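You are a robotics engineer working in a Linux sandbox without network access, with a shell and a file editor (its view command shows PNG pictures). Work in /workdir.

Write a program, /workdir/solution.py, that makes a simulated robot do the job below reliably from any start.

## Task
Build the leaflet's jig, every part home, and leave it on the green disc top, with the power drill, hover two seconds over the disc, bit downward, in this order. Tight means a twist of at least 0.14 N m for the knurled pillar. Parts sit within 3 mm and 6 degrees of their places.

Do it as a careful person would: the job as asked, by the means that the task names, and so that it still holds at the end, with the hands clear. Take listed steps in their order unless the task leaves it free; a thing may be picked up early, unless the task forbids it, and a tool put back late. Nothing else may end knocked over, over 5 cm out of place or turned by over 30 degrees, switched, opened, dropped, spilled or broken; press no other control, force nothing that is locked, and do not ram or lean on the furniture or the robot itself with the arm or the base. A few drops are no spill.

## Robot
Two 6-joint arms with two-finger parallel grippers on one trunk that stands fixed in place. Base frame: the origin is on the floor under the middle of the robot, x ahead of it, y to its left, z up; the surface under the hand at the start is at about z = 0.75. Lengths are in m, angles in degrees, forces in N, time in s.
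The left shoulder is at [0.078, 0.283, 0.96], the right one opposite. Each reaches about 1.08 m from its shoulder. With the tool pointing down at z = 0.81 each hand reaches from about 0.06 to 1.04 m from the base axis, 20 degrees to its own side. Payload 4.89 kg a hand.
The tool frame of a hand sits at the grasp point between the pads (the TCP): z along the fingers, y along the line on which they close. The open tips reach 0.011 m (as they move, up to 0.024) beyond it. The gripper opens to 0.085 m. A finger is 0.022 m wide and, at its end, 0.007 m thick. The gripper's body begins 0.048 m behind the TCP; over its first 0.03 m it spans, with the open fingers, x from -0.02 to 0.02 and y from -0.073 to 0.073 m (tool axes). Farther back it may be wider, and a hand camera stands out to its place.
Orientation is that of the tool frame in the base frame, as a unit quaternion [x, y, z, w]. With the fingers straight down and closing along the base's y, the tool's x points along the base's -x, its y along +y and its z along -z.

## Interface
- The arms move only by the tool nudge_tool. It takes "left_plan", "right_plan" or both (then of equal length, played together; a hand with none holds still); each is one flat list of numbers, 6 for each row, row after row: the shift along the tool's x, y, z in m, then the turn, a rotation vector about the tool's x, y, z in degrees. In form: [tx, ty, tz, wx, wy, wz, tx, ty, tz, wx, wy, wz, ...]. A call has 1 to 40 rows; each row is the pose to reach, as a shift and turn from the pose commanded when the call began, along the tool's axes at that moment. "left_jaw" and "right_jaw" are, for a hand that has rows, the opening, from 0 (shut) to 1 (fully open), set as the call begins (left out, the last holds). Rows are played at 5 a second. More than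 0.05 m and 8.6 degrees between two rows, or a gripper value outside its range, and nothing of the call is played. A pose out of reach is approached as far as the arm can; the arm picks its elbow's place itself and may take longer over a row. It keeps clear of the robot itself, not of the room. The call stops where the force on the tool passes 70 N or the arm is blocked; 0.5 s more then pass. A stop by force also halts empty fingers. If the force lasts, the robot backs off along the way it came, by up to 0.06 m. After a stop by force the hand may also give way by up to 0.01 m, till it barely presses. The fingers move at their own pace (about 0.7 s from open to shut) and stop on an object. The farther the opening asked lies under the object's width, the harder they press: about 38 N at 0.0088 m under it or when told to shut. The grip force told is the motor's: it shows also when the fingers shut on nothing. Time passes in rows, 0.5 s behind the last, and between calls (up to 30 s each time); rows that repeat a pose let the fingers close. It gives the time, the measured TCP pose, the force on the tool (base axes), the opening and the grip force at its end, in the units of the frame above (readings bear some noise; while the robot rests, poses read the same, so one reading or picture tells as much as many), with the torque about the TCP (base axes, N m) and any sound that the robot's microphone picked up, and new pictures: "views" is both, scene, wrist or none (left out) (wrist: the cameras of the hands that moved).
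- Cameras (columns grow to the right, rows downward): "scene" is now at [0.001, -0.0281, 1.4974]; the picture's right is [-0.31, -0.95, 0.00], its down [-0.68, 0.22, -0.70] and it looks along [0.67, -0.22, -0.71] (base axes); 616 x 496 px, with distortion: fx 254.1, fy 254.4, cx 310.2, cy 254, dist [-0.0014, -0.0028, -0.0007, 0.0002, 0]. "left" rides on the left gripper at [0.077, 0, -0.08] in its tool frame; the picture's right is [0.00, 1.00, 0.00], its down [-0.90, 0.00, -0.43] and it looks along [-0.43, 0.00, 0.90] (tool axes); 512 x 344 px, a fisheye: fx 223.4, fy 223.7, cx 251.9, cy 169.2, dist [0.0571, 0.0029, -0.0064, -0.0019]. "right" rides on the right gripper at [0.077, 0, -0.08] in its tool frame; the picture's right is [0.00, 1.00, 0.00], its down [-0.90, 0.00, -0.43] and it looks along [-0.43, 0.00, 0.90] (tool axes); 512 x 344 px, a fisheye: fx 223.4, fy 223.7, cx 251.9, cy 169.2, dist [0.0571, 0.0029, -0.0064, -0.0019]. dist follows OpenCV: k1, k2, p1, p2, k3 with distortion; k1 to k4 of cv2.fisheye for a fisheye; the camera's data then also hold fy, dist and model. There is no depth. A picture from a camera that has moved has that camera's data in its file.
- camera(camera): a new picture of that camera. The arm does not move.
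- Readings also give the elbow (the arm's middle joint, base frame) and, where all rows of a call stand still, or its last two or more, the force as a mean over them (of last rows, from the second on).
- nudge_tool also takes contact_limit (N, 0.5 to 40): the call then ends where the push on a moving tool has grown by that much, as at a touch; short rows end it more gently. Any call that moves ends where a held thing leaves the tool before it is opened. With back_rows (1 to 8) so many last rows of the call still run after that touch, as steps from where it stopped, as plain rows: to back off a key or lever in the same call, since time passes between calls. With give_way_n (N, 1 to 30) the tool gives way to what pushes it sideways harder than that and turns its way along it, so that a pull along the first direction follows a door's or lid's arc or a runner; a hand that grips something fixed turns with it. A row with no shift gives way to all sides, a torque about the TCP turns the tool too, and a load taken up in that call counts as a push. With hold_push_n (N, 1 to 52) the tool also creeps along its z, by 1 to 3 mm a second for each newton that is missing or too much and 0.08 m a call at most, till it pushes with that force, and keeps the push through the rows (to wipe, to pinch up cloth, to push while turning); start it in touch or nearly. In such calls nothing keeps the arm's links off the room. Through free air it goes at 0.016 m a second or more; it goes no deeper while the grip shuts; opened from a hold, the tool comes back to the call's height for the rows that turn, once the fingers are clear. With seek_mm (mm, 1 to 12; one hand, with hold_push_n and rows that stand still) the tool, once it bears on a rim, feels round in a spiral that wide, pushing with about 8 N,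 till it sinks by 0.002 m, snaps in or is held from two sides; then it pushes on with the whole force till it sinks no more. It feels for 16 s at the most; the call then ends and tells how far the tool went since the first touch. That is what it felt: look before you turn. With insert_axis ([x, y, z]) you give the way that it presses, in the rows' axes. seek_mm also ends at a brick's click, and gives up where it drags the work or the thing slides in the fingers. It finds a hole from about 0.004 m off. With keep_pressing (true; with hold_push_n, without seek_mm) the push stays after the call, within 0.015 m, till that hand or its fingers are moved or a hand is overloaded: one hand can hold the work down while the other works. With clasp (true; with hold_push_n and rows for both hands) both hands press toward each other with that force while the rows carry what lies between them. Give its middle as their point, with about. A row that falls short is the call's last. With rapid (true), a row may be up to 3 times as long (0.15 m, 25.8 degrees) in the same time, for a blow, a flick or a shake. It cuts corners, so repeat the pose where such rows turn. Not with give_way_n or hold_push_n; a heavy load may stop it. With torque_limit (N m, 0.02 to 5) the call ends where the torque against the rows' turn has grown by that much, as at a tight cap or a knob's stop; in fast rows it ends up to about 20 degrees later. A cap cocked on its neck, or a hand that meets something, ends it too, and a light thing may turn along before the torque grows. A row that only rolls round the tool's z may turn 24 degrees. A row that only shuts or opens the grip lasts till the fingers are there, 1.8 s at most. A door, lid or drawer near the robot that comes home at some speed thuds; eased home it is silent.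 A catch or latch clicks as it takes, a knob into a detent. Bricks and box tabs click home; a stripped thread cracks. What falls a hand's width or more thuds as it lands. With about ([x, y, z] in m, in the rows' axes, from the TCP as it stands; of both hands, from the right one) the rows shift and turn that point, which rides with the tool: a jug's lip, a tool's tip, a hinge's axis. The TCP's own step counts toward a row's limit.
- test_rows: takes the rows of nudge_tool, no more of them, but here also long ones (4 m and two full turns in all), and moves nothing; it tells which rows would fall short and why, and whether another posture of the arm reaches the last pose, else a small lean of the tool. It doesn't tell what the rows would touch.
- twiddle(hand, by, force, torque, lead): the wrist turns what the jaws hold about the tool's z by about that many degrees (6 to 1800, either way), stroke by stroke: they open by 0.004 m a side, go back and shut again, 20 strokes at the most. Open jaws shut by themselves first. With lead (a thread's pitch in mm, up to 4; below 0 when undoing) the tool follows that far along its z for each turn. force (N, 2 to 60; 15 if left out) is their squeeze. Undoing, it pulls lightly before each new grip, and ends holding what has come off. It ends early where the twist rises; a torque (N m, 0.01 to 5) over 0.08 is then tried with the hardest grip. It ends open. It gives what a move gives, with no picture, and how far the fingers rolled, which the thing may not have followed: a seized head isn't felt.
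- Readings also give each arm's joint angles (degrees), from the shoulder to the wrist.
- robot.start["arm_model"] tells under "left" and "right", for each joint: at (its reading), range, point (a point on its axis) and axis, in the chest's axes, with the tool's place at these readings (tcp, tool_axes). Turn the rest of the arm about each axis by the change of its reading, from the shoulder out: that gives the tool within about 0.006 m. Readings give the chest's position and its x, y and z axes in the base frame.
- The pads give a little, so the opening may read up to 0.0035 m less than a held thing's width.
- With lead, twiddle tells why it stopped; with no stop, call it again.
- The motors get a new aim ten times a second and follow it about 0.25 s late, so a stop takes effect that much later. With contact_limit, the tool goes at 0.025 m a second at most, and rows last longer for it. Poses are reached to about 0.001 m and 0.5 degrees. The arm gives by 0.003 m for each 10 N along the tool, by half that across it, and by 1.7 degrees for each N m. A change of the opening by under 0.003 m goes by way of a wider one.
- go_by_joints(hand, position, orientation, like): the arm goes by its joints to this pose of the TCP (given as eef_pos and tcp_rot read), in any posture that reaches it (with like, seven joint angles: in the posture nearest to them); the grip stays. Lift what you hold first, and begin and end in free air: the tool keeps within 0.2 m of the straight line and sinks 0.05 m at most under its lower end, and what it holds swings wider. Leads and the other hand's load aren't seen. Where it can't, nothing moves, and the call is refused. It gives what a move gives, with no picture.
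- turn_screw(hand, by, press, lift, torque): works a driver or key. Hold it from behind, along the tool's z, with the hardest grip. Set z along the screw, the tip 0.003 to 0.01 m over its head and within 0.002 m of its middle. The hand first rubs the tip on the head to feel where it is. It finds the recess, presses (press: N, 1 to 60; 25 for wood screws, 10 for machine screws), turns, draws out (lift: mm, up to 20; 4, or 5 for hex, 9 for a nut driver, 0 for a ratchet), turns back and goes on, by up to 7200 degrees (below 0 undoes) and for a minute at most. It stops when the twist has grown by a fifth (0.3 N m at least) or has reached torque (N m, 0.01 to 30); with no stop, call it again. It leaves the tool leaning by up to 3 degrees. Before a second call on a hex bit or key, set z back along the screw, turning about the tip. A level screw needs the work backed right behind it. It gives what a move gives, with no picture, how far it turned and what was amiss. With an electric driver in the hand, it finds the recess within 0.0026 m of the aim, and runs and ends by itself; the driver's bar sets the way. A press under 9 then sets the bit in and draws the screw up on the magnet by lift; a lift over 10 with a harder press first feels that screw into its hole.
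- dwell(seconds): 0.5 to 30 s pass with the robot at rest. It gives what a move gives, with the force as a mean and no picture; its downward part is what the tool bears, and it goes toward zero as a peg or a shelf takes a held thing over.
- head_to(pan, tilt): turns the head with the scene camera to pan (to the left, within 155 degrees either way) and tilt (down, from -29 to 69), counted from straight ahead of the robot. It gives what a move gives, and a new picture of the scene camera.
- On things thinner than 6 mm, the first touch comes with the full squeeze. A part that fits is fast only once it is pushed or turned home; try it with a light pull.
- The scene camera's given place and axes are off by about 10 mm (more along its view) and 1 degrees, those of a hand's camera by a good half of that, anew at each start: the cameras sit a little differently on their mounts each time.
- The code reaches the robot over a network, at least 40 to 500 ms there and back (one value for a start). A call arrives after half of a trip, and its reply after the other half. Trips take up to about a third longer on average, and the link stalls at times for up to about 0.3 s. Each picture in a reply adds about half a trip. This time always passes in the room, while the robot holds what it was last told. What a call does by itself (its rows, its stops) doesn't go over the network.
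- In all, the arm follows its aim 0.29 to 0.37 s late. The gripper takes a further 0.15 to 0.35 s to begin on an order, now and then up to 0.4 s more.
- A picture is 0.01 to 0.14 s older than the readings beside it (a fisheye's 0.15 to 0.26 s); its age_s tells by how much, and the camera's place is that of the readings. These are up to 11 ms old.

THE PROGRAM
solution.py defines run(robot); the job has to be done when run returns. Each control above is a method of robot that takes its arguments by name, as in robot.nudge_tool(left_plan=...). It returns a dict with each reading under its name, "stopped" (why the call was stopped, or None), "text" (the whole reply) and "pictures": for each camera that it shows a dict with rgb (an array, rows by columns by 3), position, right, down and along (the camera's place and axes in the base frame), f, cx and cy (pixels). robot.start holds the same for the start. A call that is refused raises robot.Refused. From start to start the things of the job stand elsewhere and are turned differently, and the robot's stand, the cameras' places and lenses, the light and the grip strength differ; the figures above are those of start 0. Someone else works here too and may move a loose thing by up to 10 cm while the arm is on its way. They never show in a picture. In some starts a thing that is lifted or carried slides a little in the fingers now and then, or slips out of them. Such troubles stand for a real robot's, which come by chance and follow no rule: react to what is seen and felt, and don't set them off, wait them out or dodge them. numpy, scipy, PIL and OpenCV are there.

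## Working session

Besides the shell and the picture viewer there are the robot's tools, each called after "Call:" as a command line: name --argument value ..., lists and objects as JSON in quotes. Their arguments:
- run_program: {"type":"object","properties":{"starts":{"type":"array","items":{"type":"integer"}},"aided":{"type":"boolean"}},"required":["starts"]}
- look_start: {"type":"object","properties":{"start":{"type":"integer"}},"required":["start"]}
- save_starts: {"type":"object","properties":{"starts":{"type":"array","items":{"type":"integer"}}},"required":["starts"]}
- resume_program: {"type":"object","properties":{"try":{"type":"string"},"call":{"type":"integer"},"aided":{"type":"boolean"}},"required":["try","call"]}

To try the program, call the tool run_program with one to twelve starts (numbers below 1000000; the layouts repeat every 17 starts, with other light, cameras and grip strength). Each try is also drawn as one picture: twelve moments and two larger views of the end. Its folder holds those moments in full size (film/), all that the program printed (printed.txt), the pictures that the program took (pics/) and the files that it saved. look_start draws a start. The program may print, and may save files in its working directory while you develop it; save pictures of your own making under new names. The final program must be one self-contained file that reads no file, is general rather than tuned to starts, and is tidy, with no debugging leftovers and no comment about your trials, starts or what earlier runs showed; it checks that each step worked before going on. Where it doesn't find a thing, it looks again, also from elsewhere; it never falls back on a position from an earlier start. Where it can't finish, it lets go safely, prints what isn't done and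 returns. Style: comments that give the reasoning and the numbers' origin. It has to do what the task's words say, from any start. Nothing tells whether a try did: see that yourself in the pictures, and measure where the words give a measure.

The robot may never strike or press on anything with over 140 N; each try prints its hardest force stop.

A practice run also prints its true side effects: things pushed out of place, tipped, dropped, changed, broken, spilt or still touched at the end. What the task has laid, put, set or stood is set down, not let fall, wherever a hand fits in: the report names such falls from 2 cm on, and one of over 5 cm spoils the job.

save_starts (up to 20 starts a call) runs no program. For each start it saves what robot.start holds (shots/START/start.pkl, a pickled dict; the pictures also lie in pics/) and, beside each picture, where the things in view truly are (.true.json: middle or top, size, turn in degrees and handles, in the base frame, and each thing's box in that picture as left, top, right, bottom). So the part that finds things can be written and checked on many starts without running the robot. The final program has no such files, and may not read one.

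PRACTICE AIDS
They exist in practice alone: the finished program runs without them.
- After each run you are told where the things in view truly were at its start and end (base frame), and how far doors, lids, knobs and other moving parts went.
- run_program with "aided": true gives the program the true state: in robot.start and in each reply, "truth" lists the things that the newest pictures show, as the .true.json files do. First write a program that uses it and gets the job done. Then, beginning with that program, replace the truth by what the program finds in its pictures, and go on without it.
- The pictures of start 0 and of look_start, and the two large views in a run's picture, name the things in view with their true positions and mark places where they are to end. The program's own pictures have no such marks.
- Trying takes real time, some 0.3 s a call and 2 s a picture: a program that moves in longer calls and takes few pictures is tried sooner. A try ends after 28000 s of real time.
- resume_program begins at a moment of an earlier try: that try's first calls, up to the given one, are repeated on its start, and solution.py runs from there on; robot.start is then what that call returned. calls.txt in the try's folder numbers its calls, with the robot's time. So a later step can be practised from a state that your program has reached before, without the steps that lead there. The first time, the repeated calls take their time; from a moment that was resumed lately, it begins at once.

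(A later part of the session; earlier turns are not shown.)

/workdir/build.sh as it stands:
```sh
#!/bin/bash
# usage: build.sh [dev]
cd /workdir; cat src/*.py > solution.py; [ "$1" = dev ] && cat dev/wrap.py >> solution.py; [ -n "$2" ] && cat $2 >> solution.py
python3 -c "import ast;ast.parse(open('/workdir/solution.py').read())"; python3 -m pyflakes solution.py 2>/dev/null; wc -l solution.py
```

```bash
cd /workdir; sed -n 251,680p src/40_job.py
```

```text
                    return view
                distances, off = (0.17, 0.21, 0.27, 0.36), 0
        raise Trouble(f"the {plate.name} is not in sight")

    def confirm(self, hand, plate):
        """A last picture from just over a plate, as someone may have moved it meanwhile."""
        pose = match_plate(hand.look(), plate, self.plates[plate], self.floor, 0.1)
        if pose is None or apart(pose.place, self.plates[plate].place) > 0.004:
            raise Trouble(f"the {plate.name} is no longer where it was")

    def search_drill(self, hand, near, facing):
        """Pictures from both sides of the bit show both marks; more are taken till they do."""
        views = []
        for off, distances in ((22, (0.3, 0.36, 0.44)), (-22, (0.3, 0.36, 0.44)), (-50, (0.33, 0.42, 0.5)),
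                               (45, (0.33, 0.42, 0.5)), (0, (0.45, 0.55)), (-80, (0.4, 0.5))):
            views += filter(None, [hand.look_at(near + UP * 0.16, distances, (facing + off,), (20, 35), sight=25)])
            for floor in (TABLE_Z, BOARD_Z):
                pose = spot_drill(views, floor)
                if pose and self.floor(pose.place) == floor:
                    return pose
        raise Trouble("the drill is not in sight")

    # ------------------------------------------------------------ taking things

    def take_part(self, part):
        """Grips a loose part from above. One that has fallen over is first stood up."""
        hand = self.left
        name, lie = self.find_part(part)
        # A pillar that stands on its pin looks nearly as one on its thread does, but it won't go in.
        if self.misfits > 1 and tilt_of(lie.axis) < 9 and lie.middle[2] - self.supports(lie.middle) > part.middle - 0.003:
            self.misfits, lie = 0, Lie(lie.middle + UP * (extent(part, -UP) - part.middle), -UP)
        for _ in range(4):
            if tilt_of(lie.axis) < 9:
                plan = plan_part_grip(hand, part, lie, (name, "board" if self.floor(lie.middle) == BOARD_Z else "table"))
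                if plan is None:
                    raise Trouble(f"there is no room to grip the {name}")
                self.approach_part(part, name, lie, *plan)
                hand.grasp(plan[0], name, 2 * part.steps[1][2], 3)
                return
            lie = self.inspect(part, self.stand_up(part, name, lie))
            if lie is None:
                break
            self.note_part(part, name, lie.middle)
        raise Trouble(f"the {name} does not stand")

    def approach_part(self, part, name, lie, grip, opening):
        hand = self.left
        hand.travel(backed(grip, 0.05), opening)
        if PartSight(hand.look(), part).scores(lie, CUBE * 0.0005).max() < 0.08:
            raise Trouble(f"the {name} is no longer where it was")
        hand.go(backed(grip, 0.03), step=0.02)

    def stand_up(self, part, name, lie):
        """Returns where the part was set down: on the board's free front strip, between its holes, if there is room."""
        hand = self.left
        spots = [within(self.board, (x, y, 0)) for x in (-0.08, -0.05) for y in (-0.065, 0, 0.065)]
        spots += [at(within(self.board, (-0.17, y, 0)), TABLE_Z) for y in (-0.07, 0, 0.07)]
        spots = [spot for spot in spots if self.room.gap(np.array([[*spot, 0]]), (name, "board", "table")) > 0.03]
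        plan = plan_righting(hand, part, lie, name, spots)
        if plan is None:
            raise Trouble(f"there is no room to take the fallen {name}")
        (grip, over_grip), (goal, over_goal), opening = plan
        self.approach_part(part, name, lie, grip, opening)
        hand.grasp(grip, name, 0.03, 3, doubt=0.018)  # any grip on it will do
        hand.carry_low(over_grip, over_goal, goal)
        hand.set_down(goal, 0.008)
        middle = hand.place + hand.axes[:, 2] * (TIPS - 0.004)
        hand.go(backed(hand.now, 0.05), step=0.02)
        return middle

    def take_plate(self, hand, plate, leans=(0,)):
        """Grips a plate across its middle. Returns the hand's yaw and lean."""
        if self.hindered and not self.bridged:
            self.draw_bridge_away()
        self.hindered = True
        top = BRIDGE if self.bridged else plate  # the bridge hides most of the base
        view = self.locate(hand, top)
        if plate is BRIDGE:
            self.note_face(view)
        pose = self.plates[plate]
        style = plan_plate_grip(hand, plate, pose, leans, (self.plates[BASE].yaw - pose.yaw) * (not self.face_down))
        if style is None:
            raise Trouble(f"there is no room to grip the {plate.name}")
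        grip = plate_grip(plate, pose, *style)
        hand.travel(backed(grip, 0.05), plate.width + SPARE)
        self.confirm(hand, top)
        hand.go(backed(grip, 0.03), step=0.02)
        hand.grasp(grip, plate.name, plate.width, 6 if self.bridged else 3)
        self.hindered = False
        return style

    def note_face(self, view):
        """Bushes don't click into the bridge's underside, and a fall may have turned it over, or end for end.

        Two pictures of one face agree by 0.6 and more, of different faces by 0.3 at most.
        """
        place, yaw = self.plates[BRIDGE]
        pattern = mottling(view, self.plates[BRIDGE])
        same, ends_changed = pattern @ self.top_face, pattern[::-1] @ self.top_face
        if ends_changed > max(same, 0.45):
            self.note(BRIDGE, Pose(place, yaw + 180))
        self.face_down = max(same, ends_changed) < 0.45 and "bridge" in self.fallen

    def turn_bridge_over(self, yaw):
        """Lays the held bridge down where there is room, and turns it over there. `yaw` is the hand's."""
        hand = self.left
        gap, pose, way = plan_turning(hand, self.board)
        if gap < 0.006:
            raise Trouble("there is no room to turn the bridge over")
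        goal = plate_grip(BRIDGE, pose, yaw + wrap(pose.yaw - yaw, 180))
        hand.carry_low(goal)
        hand.set_down(goal, 0.012)
        self.note(BRIDGE, pose)
        hand.go(raised(hand.now, 0.05), step=0.02)
        hand.travel(backed(way[0], 0.05))
        hand.grasp(way[0], "bridge", BRIDGE.width, 4)
        if hand.go(*way[1:-1], step=0.01, swing=4.0, contact_limit=15):
            raise Trouble("the bridge does not pivot")
        hand.set_down(way[-1], 0.012)
        self.note(BRIDGE, pose)
        hand.go(raised(hand.now, 0.05), step=0.02)

    def draw_bridge_away(self):
        """If the bridge lies close to the base or leans on it, shut fingertips draw it to 0.085 from the base's line."""
        hand, base, near = self.left, self.plates[BASE], self.plates[BRIDGE].place
        view = hand.look_at(near, (0.24, 0.3), (0, -45, 45), (0,), sight=0)
        patches = view and rectangles([view], "bridge", level_grid(near, (0.2, 0.2), base.place[2], 0.002))
        if not patches:
            return
        middle, yaw, _, _ = max(patches, key=lambda patch: patch[2] * patch[3])
        aside = (middle - base.place) @ heading(base.yaw + 90)
        if abs(aside) < 0.075:
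            shift = heading(base.yaw + 90) * (np.copysign(0.085, aside) - aside)
            hand.travel((middle + UP * (TIPS + 0.055), tool(hand.handy(yaw))), 0.0)
            if hand.feel(-UP * 0.065, 4):
                hand.go((hand.place + shift, hand.axes), step=0.002, hold_push_n=6)
                self.note(BRIDGE, Pose(at(middle + shift, self.floor(middle + shift) + BRIDGE.thick), yaw))
            hand.go(raised(hand.now, 0.06), step=0.02)

    def move_base(self, hand, end, leans=(0,)):
        """Carries the base, with all that is on it, to a pose."""
        yaw, lean = self.take_plate(hand, BASE, leans)
        goal = plate_grip(BASE, end, hand.handy(end.yaw), lean)
        if end.place[2] > DISC_Z:
            hand.go(raised(hand.now, 0.025), step=0.015)
            hand.travel(raised(goal, 0.02), swing=6.0)
        else:
            hand.carry_low(goal)
        hand.set_down(goal, 0.012)
        self.note(BASE, Pose(end.place, self.plates[BASE].yaw + hand.handy(end.yaw) - yaw))
        hand.go(backed(hand.now, 0.05), step=0.02)

    # ------------------------------------------------------------ building the jig

    def enter(self, goal, depth, push):
        """Lowers what the hand holds into the jig, from over the goal, which has it on the rim."""
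        hand = self.left
        goal = hand.placing(goal)
        hand.go((at(goal[0], hand.aim[0][2]), goal[1]), step=0.015)
        if not hand.feel(goal[0] - UP * (depth + 0.005) - hand.aim[0], 4):
            raise Trouble(f"the {hand.thing} met nothing")
        rim = max(goal[0][2], hand.place[2])  # what has slid in the fingers touches sooner
        if rim - hand.place[2] < 0.003:
            hand.rest(rows=4, hold_push_n=push, seek_mm=4)
            hand.check()
        self.misfits = self.misfits + 1 if rim - hand.place[2] < 0.003 else 0
        if self.misfits:
            raise Trouble(f"the {hand.thing} did not go in")

    def over_seat(self, part, index, axes, push=0):
        """Feels with shut fingertips how far a part stands over its seat, and may press it. None: it isn't there."""
        hand = self.left
        seated = self.hole(part, index) + UP * (part.steps[-1][1] - part.steps[0][1] + TIPS)
        hand.travel((seated + UP * 0.018, axes), 0.0)
        touched = hand.feel(-UP * 0.024, 4)
        if touched and push:
            hand.rest(rows=5, hold_push_n=push)
        height = hand.place[2] - seated[2]
        hand.go(raised(hand.now, 0.03), step=0.015)
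        return height if touched else None

    def in_hole(self, part, index, axes):
        """Whether a part that was let go in its hole earlier is still in it."""
        if (part, index) in self.fitted:
            height = self.over_seat(part, index, axes)
            self.note_fitted(part, index, height is not None and height < part.steps[0][1] - 0.003)
        return (part, index) in self.fitted

    def fit_pillar(self, index):
        hand = self.left
        for plate in (BRIDGE, BASE):
            self.locate(hand, plate)
        site = plan_site(hand, self.plates[BASE], self.board)
        if site is not self.plates[BASE]:
            self.move_base(hand, site)
            self.locate(hand, BASE)
        hole = self.hole(PILLAR, index)
        gap, yaw = plan_strokes(hand, hole)
        if gap < 0.005:
            raise Trouble("the wrist has no room to turn the pillar")
        # The pillar is brought with the camera over the base, for the last look.
        outward = bearing(hole - self.plates[BASE].place)
        seeing = min(np.arange(yaw, yaw - STROKE, -15), key=lambda y: max(abs(wrap(y - outward)), 60))
        on_rim = hole + UP * grip_height(PILLAR), tool(seeing)
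        # The tips then stay 0.0035 over the base, and the pads cover the knurl from the thread's start to its seat.
        grip = on_rim[0] + UP * (0.0015 - PILLAR.steps[0][1]), tool(yaw)
        if self.in_hole(PILLAR, index, grip[1]):
            hand.travel(raised(grip, 0.05), 0.04)
            hand.feel(-UP * 0.05, 6)
            grip = hand.now
        else:
            self.take_part(PILLAR)
            hand.carry_low(on_rim)
            self.confirm(hand, BASE)
            self.enter(on_rim, THREAD_DEPTH, 6)
            hand.let_go(0.037)
            self.note_fitted(PILLAR, index)
            grip = at(hand.place, grip[0][2]), grip[1]  # the hole has guided the hand to its true place
            hand.go(raised(grip, 0.002), step=0.01)
        try:
            self.screw(grip)
        finally:
            hand.rest(0.04)
            hand.go(raised(hand.now, 0.045), step=0.02)
        height = self.over_seat(PILLAR, index, grip[1])
        if height is None or height > 0.001:
            raise Trouble("the pillar is not down on the base")

    def stroke(self, by, opening, shift, **options):
        """Sets the fingers, shifts along the tool, then rolls the wrist. Tells whether the twist ended it."""
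        n = int(np.ceil(abs(by) / 24))
        rows = [(0, 0, 0, 0, 0, 0)] * 2 + [(0, 0, shift, 0, 0, by * i / n) for i in range(n + 1)]
        stopped = self.left.play(rows, opening, **options)
        if stopped and "torque" not in stopped:
            raise Trouble(f"the left hand was stopped: {stopped}")
        return bool(stopped)

    def screw(self, grip):
        """Runs the pillar down its four turns, then tightens it.

        Pressing on it keeps the loose base from turning along. The arm gives 0.3 mm a newton, so 0.0015 is 5 N.
        """
        hand = self.left
        for _ in range(14):
            hand.go(grip, swing=8.5)
            seated = self.stroke(STROKE, 0.0, 0.0015, torque_limit=0.1)
            if not hand.holds(2 * PILLAR.steps[1][2]):
                raise Trouble("the pillar is not between the fingers")
            if not seated:
                self.stroke(-STROKE, 0.036, -0.0015)
            elif self.tighten(grip):
                return
        raise Trouble("the pillar does not come tight")

    def tighten(self, grip):
        """In small steps, and let go under twist: after a stop by torque the wrist swings back and would loosen it.

        The twist grows by 0.007 N m a degree. One reading is good to 0.03, so six must average 0.03 over what is asked.
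        """
        hand, twists = self.left, [0] * 6
        hand.rest(0.036)
        hand.go(grip, swing=8.5)
        hand.rest(0.0)
        while len(twists) < 26 and np.mean(twists[-6:]) < TIGHT + 0.03:
            hand.play([(0, 0, 0.0018 if len(twists) == 6 else 0, 0, 0, 1.5)])
            twists.append(hand.twist)
        hand.rest(0.036)
        return np.mean(twists[-6:]) >= TIGHT + 0.03

    def bridge_is_on(self):
        """At any other height than its own in the jig, less than half of the bridge's outline would fit."""
        hand, base = self.left, self.plates[BASE]
        view = hand.look_at(base.place, (0.2, 0.24, 0.3), (hand.handy(base.yaw), -45, 0))
        pose = view and match_plate(view, BRIDGE, Pose(base.place + UP * BRIDGE_UP, base.yaw), self.floor, 0.55)
        if pose:
            self.bridged = True
            self.note(BRIDGE, pose)
        return self.bridged

    def fit_bridge(self):
        hand = self.left
        self.forget(PILLAR)
        if self.unsure and self.bridge_is_on():
            return
        self.locate(hand, BASE)
        yaw, _ = self.take_plate(hand, BRIDGE)
        if self.face_down:
            self.turn_bridge_over(yaw)
            raise Trouble("the bridge lay face down")
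        base = self.plates[BASE]
        goal = plate_grip(BRIDGE, Pose(base.place + UP * BRIDGE_UP, base.yaw), yaw + base.yaw - self.plates[BRIDGE].yaw)
        # The bridge would hide the base from above, so the last look is from beside it, on the side that it comes from.
        beside = 0.08 * heading(base.yaw + 90)
        hand.carry_low((goal[0] + beside * np.sign(beside @ (hand.place - base.place)), goal[1]))
        self.confirm(hand, BASE)
        hand.carry_low(goal)
        pins = PILLAR.steps[2][1] - PILLAR.steps[2][0]
        self.enter(raised(goal, pins), pins, 8)
        hand.rest(rows=5, hold_push_n=10)
        if not -0.007 < hand.place[2] - hand.placing(goal)[0][2] < 0.0025:  # the push may slide the fingers down
            raise Trouble("the bridge does not go down over the pins")
        hand.let_go(BRIDGE.width + SPARE)
        self.note(BRIDGE, Pose(at(base.place, self.floor(base.place) + BRIDGE.thick), base.yaw))
        hand.go(raised(hand.now, 0.045), step=0.02)
        if not self.bridge_is_on():
            raise Trouble("the bridge is not on the pillars")

    def fit_bush(self, index):
        hand = self.left
        self.locate(hand, BRIDGE)
        on_rim = self.hole(BUSH, index) + UP * grip_height(BUSH), tool(hand.handy(self.plates[BRIDGE].yaw))
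        if not self.in_hole(BUSH, index, on_rim[1]):
            hand.heard = ""
            self.take_part(BUSH)
            hand.carry_low(on_rim)
            self.confirm(hand, BRIDGE)
            self.enter(on_rim, BUSH.steps[0][1], 8)
            hand.rest(rows=5, hold_push_n=14)
            # The fingers open before the hand rises: even a light pull unclicks the bush.
            hand.let_go(0.036)
            self.note_fitted(BUSH, index)
            hand.go(raised(hand.now, 0.035), step=0.02)
        height = self.over_seat(BUSH, index, on_rim[1], push=18)
        if height is None or height > 0.001 or "snap" not in hand.heard:
            raise Trouble("the bush did not click in")

    # ------------------------------------------------------------ to the disc

    def jig_to_disc(self):
        hand, disc, leans = self.right, self.room.disc, (0, 10, 20)
        self.forget(BUSH)
        if not plan_plate_grip(hand, BASE, self.plates[BASE], leans):
            self.park(hand)
            self.locate_board(self.board.place)
            middle = plan_handover(self.left, hand, self.board)
            if middle is None:
                raise Trouble("there is no place for the jig that both hands reach")
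            self.move_base(self.left, middle)
        self.park(self.left)
        # 0.085 to the right of the middle, the jig is well on the top and 0.05 clear of the hovering bit.
        along = bearing(disc - hand.root)
        self.move_base(hand, Pose(disc + 0.085 * heading(along - 90) + UP * BASE.thick, along), leans)
        self.locate(hand, BRIDGE)

    # ------------------------------------------------------------ the drill

    def locate_drill(self, hand):
        self.park(self.right if hand is self.left else self.left)
        self.note_drill(self.search_drill(hand, self.drill.place, self.drill.yaw + 180))

    def take_drill(self, hand, grip, before, width, mark, lifted):
        hand.travel(before, OPENING)
        if not shows_mark(hand.look(), within(self.drill, mark)):
            raise Trouble("the drill is no longer where it was")
        hand.go((grip[0] + (before[0] - grip[0]) * 0.5, grip[1]), step=0.02)
        hand.grasp(grip, "drill", width, 22, doubt=0.01)  # set down with more than its weight, its foot comes flat
        hand.go(lifted, step=0.006)
        hand.rest()
        hand.check()
        if hand.force[2] > -12:  # it weighs 17 N
            raise Trouble("the drill stayed behind")

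    def leave_drill(self, hand, away):
        """Draws the open hand away. If the drill hangs on a finger, the hand goes lower and tries again."""
        place = hand.place
        for lower in (0.005, 0.01, 0.015):
            if hand.force[2] > -6 and not hand.go((hand.aim[0] + away, hand.aim[1]), step=0.02, contact_limit=6):
                return
            hand.go((place - UP * lower, hand.axes), step=0.005)
            hand.rest()
        raise Trouble("the fingers don't come free of the drill")

    def carry_drill(self, end):
        plan = plan_carry((self.left, self.right), self.drill, end)
        if plan:
            self.locate_drill(plan[0])
            plan = plan_carry(plan[:1], self.drill, end)
        if plan is None:
            raise Trouble("the drill is out of reach")
        hand, style = plan
        start, grip, way = self.drill, head_grip(self.drill, *style), carrying(self.drill, end, style)
        self.take_drill(hand, grip, raised(backed(grip, 0.03), 0.05), HEAD_WIDTH, DRILL_MARKS[0], way[0])
        self.drill_home = self.drill_home or start
        hand.go(*way[1:], step=0.02, swing=4.0)
        hand.set_down(head_grip(end, *style), 0.018)
        self.note_drill(end)
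        self.leave_drill(hand, UP * 0.05 - hand.axes[:, 2] * 0.03)

    def hover_drill(self):
        hand = self.right
        if plan_hover(hand, self.drill)[0] < 0.008:
            self.park(hand)
            self.locate_board(self.board.place)
            stand = plan_stand(self.left, hand, self.drill, self.board)
            if stand is None:
                raise Trouble("there is no place for the drill that the right hand reaches")
            self.carry_drill(stand)
        self.locate_drill(self.left)
        self.park(self.left)
        gap, side, way = plan_hover(hand, self.drill)
        if gap < 0.008:
            raise Trouble("the right hand has no room to take the drill")
        grip = handle_grip(self.drill, side)
        self.take_drill(hand, grip, backed(grip, 0.08), HANDLE_DEPTH, DRILL_TRIGGER, way[0])
        hand.go(*way[1:-1], step=0.03, swing=5.0)
        hand.go(way[-1], step=0.015)
        hand.read(self.robot.dwell(seconds=3))
        hand.check()
        hand.put_back(0.015)
        self.leave_drill(hand, -hand.axes[:, 2] * 0.08)

    def return_drill(self):
        if self.drill_home:
            self.carry_drill(self.drill_home)

    def clear_hands(self):
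        self.park(self.left)
        self.park(self.right)


def run(robot):
    job = Job(robot)
    steps = [(job.survey,), (job.fit_pillar, 0), (job.fit_pillar, 3), (job.fit_bridge,), (job.fit_bush, 1),
             (job.fit_bush, 2), (job.jig_to_disc,), (job.hover_drill,)]
    while steps and job.attempt(*steps[0]):
        steps.pop(0)
    steps += [(step,) for step in (job.return_drill, job.clear_hands) if not job.attempt(step)]
    if steps:
        print("Not done:", ", ".join(step[0].__name__.replace("_", " ") for step in steps))
```

```bash
cd /workdir; ./build.sh; awk 'length>120 {print FILENAME":"FNR": "length}' src/*.py | wc -l; awk 'length>120 {print FILENAME":"FNR": "$0}' src/*.py; cat dev/wrap.py; cat dev/ed.py
```

```text
1849 solution.py
37
src/00_head.py:37: PILLAR = Turned("pillar", ((0.0, 0.011, 0.004), (0.011, 0.026, 0.0125), (0.026, 0.042, 0.0056)), 0.0185, (0, 52, 90, 116))
src/00_head.py:57: PART_SHAPE = {PILLAR: (((0, 0, 0.003), (0, 0, 0.006), 0.015),), BUSH: (((0, 0, -0.003), (0, 0, 0), 0.015),)}  # about the middle
src/10_view.py:121:     for middle, yaw, length, width in rectangles([view], plate.name, level_grid(near, half, top - plate.thick / 3, 0.002)):
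src/10_view.py:195:             out.append(((view.project(local @ turn("z", yaw).T + place) - pixels) * across).sum(1) + x[count] * ~on_hole)
src/10_view.py:234:     fine, coarse = (ndimage.gaussian_filter(np.log(rgb.sum(-1) + 4) * seen, steps) / (ndimage.gaussian_filter(seen * 1.0, steps) + 1e-6)
src/20_find.py:46:     _, _, stats, middles = cv2.connectedComponentsWithStats(cv2.morphologyEx(mask, cv2.MORPH_CLOSE, np.ones((3, 3), np.uint8)))
src/20_find.py:53:     return any(np.linalg.norm(np.cross(ray, line)) < 0.01 and size * (line @ line) > 30e-6 for ray, size in orange_marks(view))
src/20_find.py:183:     axes = [turn("z", yaw) @ turn("y", tilt) @ UP for tilt in part.tilts for yaw in range(0, 360, 24 if tilt % 180 else 360)]
src/30_hand.py:34:                      itertools.product(*(np.linspace(-h, h, int(np.ceil(2 * h / (0.015 + 3 * rounding))) + 1) for h in half))])
src/30_hand.py:95:                  (knuckle - 0.025 * neck, wrist, 4, 0.045), (wrist - 0.025 * axes[:, 2], place - 0.13 * axes[:, 2], 5, 0.043))
src/30_hand.py:110:             rows += [(p + (q - p) * t, a @ Rotation.from_rotvec(rotation * t).as_matrix() @ turn("z", first + (last - first) * t))
src/30_hand.py:132: # opening: before the grip. entry: the thing's pose and shape. miss: from the planned grip to the TCP, in the tool's axes.
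src/30_hand.py:205:         ways = [[goal]] + [[(at(self.place + (goal[0] - self.place) * t, goal[0][2]), goal[1]), goal] for t in (0.5, 0.35, 0.2)]
src/30_hand.py:225:             around = np.vstack([moved(balls, at(place, 0) + CLEARANCE * heading(yaw), axes) for yaw in (0, 90, 180, 270)])
src/30_hand.py:290:         """Lowers the thing over the goal till something bears its weight, and lets go if that is at the goal's height."""
src/30_hand.py:293:         if not self.feel(goal[0] - UP * (0.011 + 0.0003 * weight) - self.aim[0], weight):  # the arm gives 0.3 mm a newton
src/30_hand.py:307:         self.go(raised(self.aim, 2 * higher), *(raised(goal, higher) for goal in trail[::-1] if apart(goal[0], grip[0]) > 0.003),
src/35_drill.py:14:     point = DRILL_HEAD + (np.interp(lean, (0, 30, 40), (0.012, 0.015, 0.018)), 0, np.interp(lean, (35, 45), (0.003, 0.009)))
src/35_drill.py:49:             way += [(clear + (over - clear) * t, handle_grip(Pose(clear, drill.yaw + wrap(yaw - drill.yaw) * t), side, 90 * t)[1])
src/35_drill.py:83:             gap = min(right.gap([grip], OPENING, ("drill", "board", "table")), right.room.gap(balls_of(stand, DRILL_SHAPE), ("drill", "board", "table")))
src/36_jig.py:97:     swing = [goal(np.interp(a, (0, 110), (half - lever, lever * heading(70)[0] - half)), 0.013 + lever * heading(a)[1], 50 - a)
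src/36_jig.py:99:     return swing + [goal(lever * heading(a)[0] - half, 0.005 + lever * heading(a)[1], min(10 - a, 0)) for a in range(70, -1, -7)]
src/36_jig.py:108:         gap = min(arm.gap([backed(way[0], 0.05)] + way, BRIDGE.width + SPARE, ("board", "table"), np.zeros((0, 4)), 0.008),
src/36_jig.py:145:     sites = [Pose(within(board, (x, y, BASE.thick)), yaw) for x in (0.075, 0.063, -0.06) for y in (0, 0.015, 0.03, 0.045, 0.06)]
src/40_job.py:68:         heights = [covers(pose, (plate.length, plate.width), points) * pose.place[2] for plate, pose in self.plates.items()]
src/40_job.py:80:         self.room.things[plate.name] = self.plates[plate], jig_shape(self.fitted, self.bridged) if plate is BASE else PLATE_SHAPE[plate]
src/40_job.py:105:         views += filter(None, [self.left.look_at(near + (0.19, -0.18, 0.12), (0.36, 0.42, 0.5), (yaw,), (20, 35), sight=25)
src/40_job.py:114:         views += filter(None, [self.left.look_at(self.plates[BRIDGE].place, (0.17, 0.21, 0.27, 0.36), yaws, (0,), (0.0, 0.05))
src/40_job.py:119:         views = list(filter(None, [self.right.look_at(near, (0.2, 0.24, 0.3, 0.36, 0.44), bearing(near - self.right.root) + offs,
src/40_job.py:120:                                                       (0, 15, 30, 40)) for offs in np.array([(-60, -35, -20), (60, 35, 20)])]))
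src/40_job.py:151:         poses = self.plates or {plate: next(filter(None, (spot_plate(v, plate, BOARD_Z + plate.thick) for v in views)), None)
src/40_job.py:193:         known = np.vstack([balls_of(self.drill, DRILL_SHAPE)] + [(*self.hole(*fit) + UP * 0.008, 0.013) for fit in self.fitted])
src/40_job.py:198:             found = [place for place in spot_parts(views, part, grid, known) if all(apart(place, other) > 0.025 for other in ruled_out)]
src/40_job.py:231:         if np.mean(scores) < 0.14 or min(scores) < 0.08 or any(apart(lie.middle, self.hole(*fit)) < 0.01 for fit in self.fitted):
src/40_job.py:280:         if self.misfits > 1 and tilt_of(lie.axis) < 9 and lie.middle[2] - self.supports(lie.middle) > part.middle - 0.003:
src/40_job.py:284:                 plan = plan_part_grip(hand, part, lie, (name, "board" if self.floor(lie.middle) == BOARD_Z else "table"))
src/40_job.py:374:         """If the bridge lies close to the base or leans on it, shut fingertips draw it to 0.085 from the base's line."""


# ==== development logging (not part of the final program)
import pickle as _pickle, sys as _sys, time as _time, traceback as _tb
_SHARES = []
_LOG, _VIEWS, _TRUTH, _ERR = [], [], {}, []
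def _r(v, n=4): return np.round(np.asarray(v, float), n).tolist()
def _who():
    names = [f.name for f in _tb.extract_stack() if f.name not in ('<module>', '<listcomp>', '<genexpr>', 'run', '_run', 'attempt', '_who', '_log') and not f.name.startswith('_')]
    return '/'.join(names[-5:])
def _log(s): _LOG.append(s)
def _truth(o):
    for t in o.get('truth') or []:
        if 'centre' not in t or 'tilt' not in t or 'disc' in t['name']: continue
        seen = _TRUTH.setdefault(t['name'], [])
        key = (*t['centre'], t['yaw'] if 'jig' in t['name'] or 'power' in t['name'] else 0, t['tilt'])
        if key not in seen[-3:]:
            seen.append(key); _log(f"        TRUE {t['name']} {t['centre']} yaw {t['yaw']} tilt {t['tilt']}")
_play, _look = Hand.play, Hand.look
def _play2(self, rows, opening=None, **k):
    meant = self.aim[0] + self.aim[1] @ rows[-1][:3]
    out = _play(self, rows, opening, **k); o = self.reply
    if not out and 'hold_push_n' not in k: _ERR.append((np.linalg.norm(rows[-1][:3]), *(self.place - meant)))
    known = ('time_s', 'left_', 'right_', 'chest', 'head pan', 'left joints', 'right joints', 'truth')
    extra = [l[:200] for l in o['text'].split('\n') if l and not l.startswith(known)]
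    tilt = np.degrees(np.arccos(np.clip(-self.axes[2, 2], -1, 1)))
    _log(f"{o['time_s']:.1f} {self.side[0]} {_who()} n={len(rows)} {'' if opening is None else round(opening,3)}{k or ''} p={_r(self.place)} yaw={bearing(self.axes[:,1])-90:.1f} lean={tilt:.1f} F={_r(self.force,1)} T={o[self.side+'_ft_torque']} w={self.width} g={o[self.side+'_grasp_force']} {extra or ''}")
    return out
def _look2(self):
    o = self.robot.camera(camera=self.side)
    _VIEWS.append(dict(who=_who(), side=self.side, pic=o['pictures'][self.side], mount=self.mount, balance=self.balance, width=self.width, place=self.place, axes=self.axes, truth=o.get('truth'), time=o.get('time_s')))
    _log(f"      view {len(_VIEWS)-1} {_who()}"); _truth(o)
    return View(o['pictures'][self.side], self.mount, self.balance, self.width)
Hand.play, Hand.look = _play2, _look2
def _spy(name, show):
    f = globals()[name]
    def _g(*a, **k):
        out = f(*a, **k)
        if name == 'fit_plates' and len(a) < 3: _SHARES.append(round(float(out[2]), 2)); return out
        _log(f"      {name} {show(out)} {_SHARES or ''}"); _SHARES.clear(); return out
    globals()[name] = _g
_pose = lambda p: p and f"{_r(p.place)} {p.yaw:.1f}"
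_spy('fit_plates', lambda o: f"{[(p.name, _pose(q)) for p, q in o[0].items()]} {_r(o[1]) or ''} share {o[2]:.2f}")
_spy('fit_part', lambda o: f"{_r(o[0].middle)} tilt {tilt_of(o[0].axis):.0f} az {bearing(o[0].axis):.0f} {_r(o[1], 2)}")
_spy('match_plate', _pose); _spy('shows_mark', str)
_spy('spot_drill', _pose); _spy('spot_board', _pose)
_spy('spot_disc', lambda o: f"{_r(o[0])} {o[1]:.2f}")
_spy('spot_parts', lambda o: [_r(p[:2], 3) for p in o[:4]])
_scores = PartSight.scores
def _scores2(self, lie, shifts):
    out = _scores(self, lie, shifts)
    who = _sys._getframe(1).f_code.co_name
    if who in ('approach_part', 'height_over_seat'): _log(f"      score {who} {out.max():.2f}")
    return out
PartSight.scores = _scores2
_over_seat = Job.over_seat
def _over_seat2(self, *a, **k):
    out = _over_seat(self, *a, **k); _log(f"      over_seat {out if out is None else round(out * 1000, 2)}"); return out
Job.over_seat = _over_seat2
_tighten = Job.tighten
def _tighten2(self, grip):
    n = len(_LOG); out = _tighten(self, grip)
    _log(f"      TIGHT {out} " + ' '.join(l.split('T=')[1].split(']')[0].split(', ')[2] for l in _LOG[n:] if ' n=1 ' in l)); return out
Job.tighten = _tighten2
_rwu = Job.note_face
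def _rwu2(self, view):
    p = mottling(view, self.plates[BRIDGE]); _log(f"      face {p @ self.top_face:.2f} {p[::-1] @ self.top_face:.2f}"); return _rwu(self, view)
Job.note_face = _rwu2
_attempt = Job.attempt
def _attempt2(self, step, *a):
    t = max(self.left.reply['time_s'], self.right.reply['time_s'])
    _log(f"==== {step.__name__} {a} t={t}")
    _STATES.append((step.__name__, repr(a), t, _CALLS[0], repr(_plain({k: v for k, v in vars(self).items() if k not in ('robot', 'left', 'right', 'room')})), repr(_plain(vars(self.room))),
        [repr(_plain({k: v for k, v in vars(h).items() if k not in ('robot', 'room', 'reply')})) for h in (self.left, self.right)]))
    return _attempt(self, step, *a)
_STATES, _CALLS = [], [0]
class _Code(str):
    def __repr__(self): return str(self)
def _plain(v):
    for n in ('BASE', 'BRIDGE', 'PILLAR', 'BUSH'):
        if v is globals()[n]: return _Code(n)
    if isinstance(v, np.ndarray): return _Code(f"np.array({v.tolist()}).reshape({v.shape})")
    if isinstance(v, np.generic): return v.item()
    if hasattr(v, '_fields'): return _Code(f"{type(v).__name__}(*{[_plain(x) for x in v]!r})")
    if isinstance(v, dict): return {_plain(k): _plain(x) for k, x in v.items()}
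    if isinstance(v, (list, tuple, set)): return type(v)(_plain(x) for x in v)
    return v
class _Counting:
    def __init__(self, robot): self._r = robot
    def __getattr__(self, n):
        f = getattr(self._r, n)
        if n in ('start', 'Refused'): return f
        def g(**k):
            _CALLS[0] += 1; o = f(**k)
            if n == 'dwell':
                for c in ('scene', 'right'):
                    q = self._r.camera(camera=c)
                    for t in q.get('truth') or []:
                        if 'drill' in t['name'] and 'bush' not in t['name']: _log(f"        HOVER {t['name']} {t.get('centre')} yaw {t.get('yaw')} tilt {t.get('tilt')}")
            return o
        return g
Job.attempt = _attempt2
_print = print
def print(*a):
    _print(*a); _log('!!!! ' + ' '.join(map(str, a)))
_run = run
def run(robot):
    try: _run(_Counting(robot))
    finally:
        np.save('err.npy', np.array(_ERR)); open('log.txt', 'w').write('\n'.join(_LOG) + '\n'); _pickle.dump(_VIEWS, open('views.pkl', 'wb')); _pickle.dump(_STATES, open('states.pkl', 'wb'))
def sub(path, old, new, count=1):
    s=open(path).read(); assert s.count(old)>=1,(path,old[:60]); open(path,'w').write(s.replace(old,new,count))
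def between(path, a, b, new):
    s=open(path).read(); i=s.index(a); j=s.index(b,i) if b else len(s); open(path,'w').write(s[:i]+new+s[j:])
```

```bash
cd /workdir; ls runs | tail -30; cat dev/q8.py; python3 dev/q8.py 02 | tail -70
```

```text
022_start41
022_start42
023_start37
023_start40
023_start48
024_start40
024_start48
025_start37
025_start40
025_start48
026_start43
026_start44
026_start45
026_start51
026_start53
026_start54
026_start55
026_start57
027_start44
027_start46
027_start47
027_start49
027_start50
027_start52
027_start56
027_start58
028_start45
028_start50
028_start55
028_start58
import re,glob,sys
for f in sorted(glob.glob('/workdir/runs/%s*/log.txt'%sys.argv[1])):
    L=open(f).read().split('\n'); out=[]; g=None
    P=lambda l: eval(re.search(r'p=(\[.*?\])',l)[1])
    for i,l in enumerate(L):
        if 'grasp/rest' in l: g=l; last=None
        if g and ('set_down/feel' in l or 'enter/feel' in l) and last is None:
            last=l; kind='drill' if 'drill' in g else 'plate' if 'take_plate' in g else 'part'
            if kind!='part' and 'enter' not in l:
                dz=(P(l)[2]-P(g)[2])*1000; dz=min((dz-k for k in (0,20,-20,227)),key=abs)
                out.append(f"{kind}:{dz:.0f}")
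        if 'slipped out' in l:
            prev=[x for x in L[:i] if re.match(r'\d',x) and 'check' not in x and 'withdraw' not in x][-1]
            nxt=next((x for x in L[i:] if 'fit_part' in x or ('bridge' in l and 'TRUE jig bridge' in x)),'')
            out.append(f"<{l.split(': the ')[1][:6]} after {float(prev.split()[0])-float(g.split()[0]):.0f}s {'/'.join(prev.split()[2].split('/')[-3:-1])} {re.search(r'tilt ([0-9]+)',nxt)[0] if nxt else ''}>")
    print(f.split('/')[-2],*out)
020_start25 plate:0 <bridge after 3s fit_bridge/carry_low tilt 0> plate:0 plate:0 drill:0 drill:6 drill:-0
020_start31 plate:0 plate:1 drill:9 drill:-2
020_start38 plate:0 plate:1 drill:-0 drill:-0
020_start5 plate:-0 <pillar after 8s fit_pillar/carry_low tilt 0>
021_start12 <bush 1 after 2s fit_bush/carry_low tilt 0> <bush 1 after 4s fit_bush/carry_low tilt 0> plate:0 plate:1 drill:-0 drill:-5 drill:0
021_start31 <bush 2 after 9s fit_bush/carry_low tilt 0> plate:0 plate:1 drill:-0 drill:5 drill:3
021_start38 plate:0 plate:1 drill:0 drill:-0 drill:-0
021_start5 plate:-0 <bush 2 after 4s fit_bush/carry_low tilt 0> plate:0 plate:1 drill:0 drill:2 drill:0
022_start13 plate:0 plate:0 plate:1 drill:-0 drill:-0 drill:0
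022_start14 <bridge after 10s fit_bridge/carry_low tilt 180> plate:0 plate:1 drill:1 drill:-6 drill:0
022_start15 plate:0 plate:0 drill:1 drill:-0 drill:0
022_start16 plate:0 plate:1 drill:0 drill:-0 drill:0
022_start34 plate:0 <pillar after 9s fit_pillar/carry_low tilt 0> <bush 1 after 9s fit_bush/carry_low tilt 0> <bush 2 after 3s fit_bush/carry_low tilt 0> plate:0 plate:1 drill:-0 drill:0 drill:-0
022_start35 plate:1 plate:0 drill:0 drill:-0 drill:-0
022_start41 <bush 2 after 10s fit_bush/carry_low tilt 0> plate:1 drill:3 drill:-6 drill:5
022_start42 plate:0 plate:0 plate:1 drill:0 drill:5 drill:5
023_start37 plate:0
023_start40
023_start48
024_start40
024_start48
025_start37 plate:-0 plate:0
025_start40 plate:0 plate:0 plate:0
025_start48 plate:-0 plate:0 plate:0
026_start43 plate:0 plate:0 drill:-0 drill:1 drill:2
026_start44
026_start45 plate:0 plate:0 drill:0 drill:-0 drill:0
026_start51 plate:0 <pillar after 5s fit_pillar/carry_low tilt 121> <bridge after 5s fit_bridge/carry_low tilt 0> <bush 1 after 11s fit_bush/carry_low tilt 0> <bush 2 after 4s carry_low/travel tilt 0> plate:0 <base s after 5s move_base/travel > plate:0 drill:0 drill:4 drill:0
026_start53 plate:0 <pillar after 15s fit_pillar/carry_low tilt 0> plate:0 plate:0 drill:10 drill:6 drill:1
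026_start54 plate:-0 plate:0 plate:0 drill:0 drill:-9 drill:0
026_start55 plate:0 plate:1 drill:0 drill:1 drill:0
026_start57 plate:-0 <base s after 2s jig_to_disc/move_base > plate:1 drill:1 drill:-10 drill:-0
027_start44 plate:-0 plate:0 drill:1 drill:1 drill:1
027_start46 plate:1 drill:0 drill:-0 drill:2
027_start47 plate:-0 plate:9 plate:0 plate:1 drill:0 drill:-0 drill:-0
027_start49 <pillar after 7s fit_pillar/carry_low tilt 122>
027_start50 plate:0 plate:1 drill:1 drill:1 drill:-0
027_start52 plate:0 plate:0 drill:0 drill:0 drill:-0
027_start56 plate:0 plate:0 plate:0 drill:-1 drill:6 drill:-1
027_start58 plate:0 drill:-0 drill:-0 drill:-0
028_start45
028_start50
028_start55 plate:0
028_start58
```

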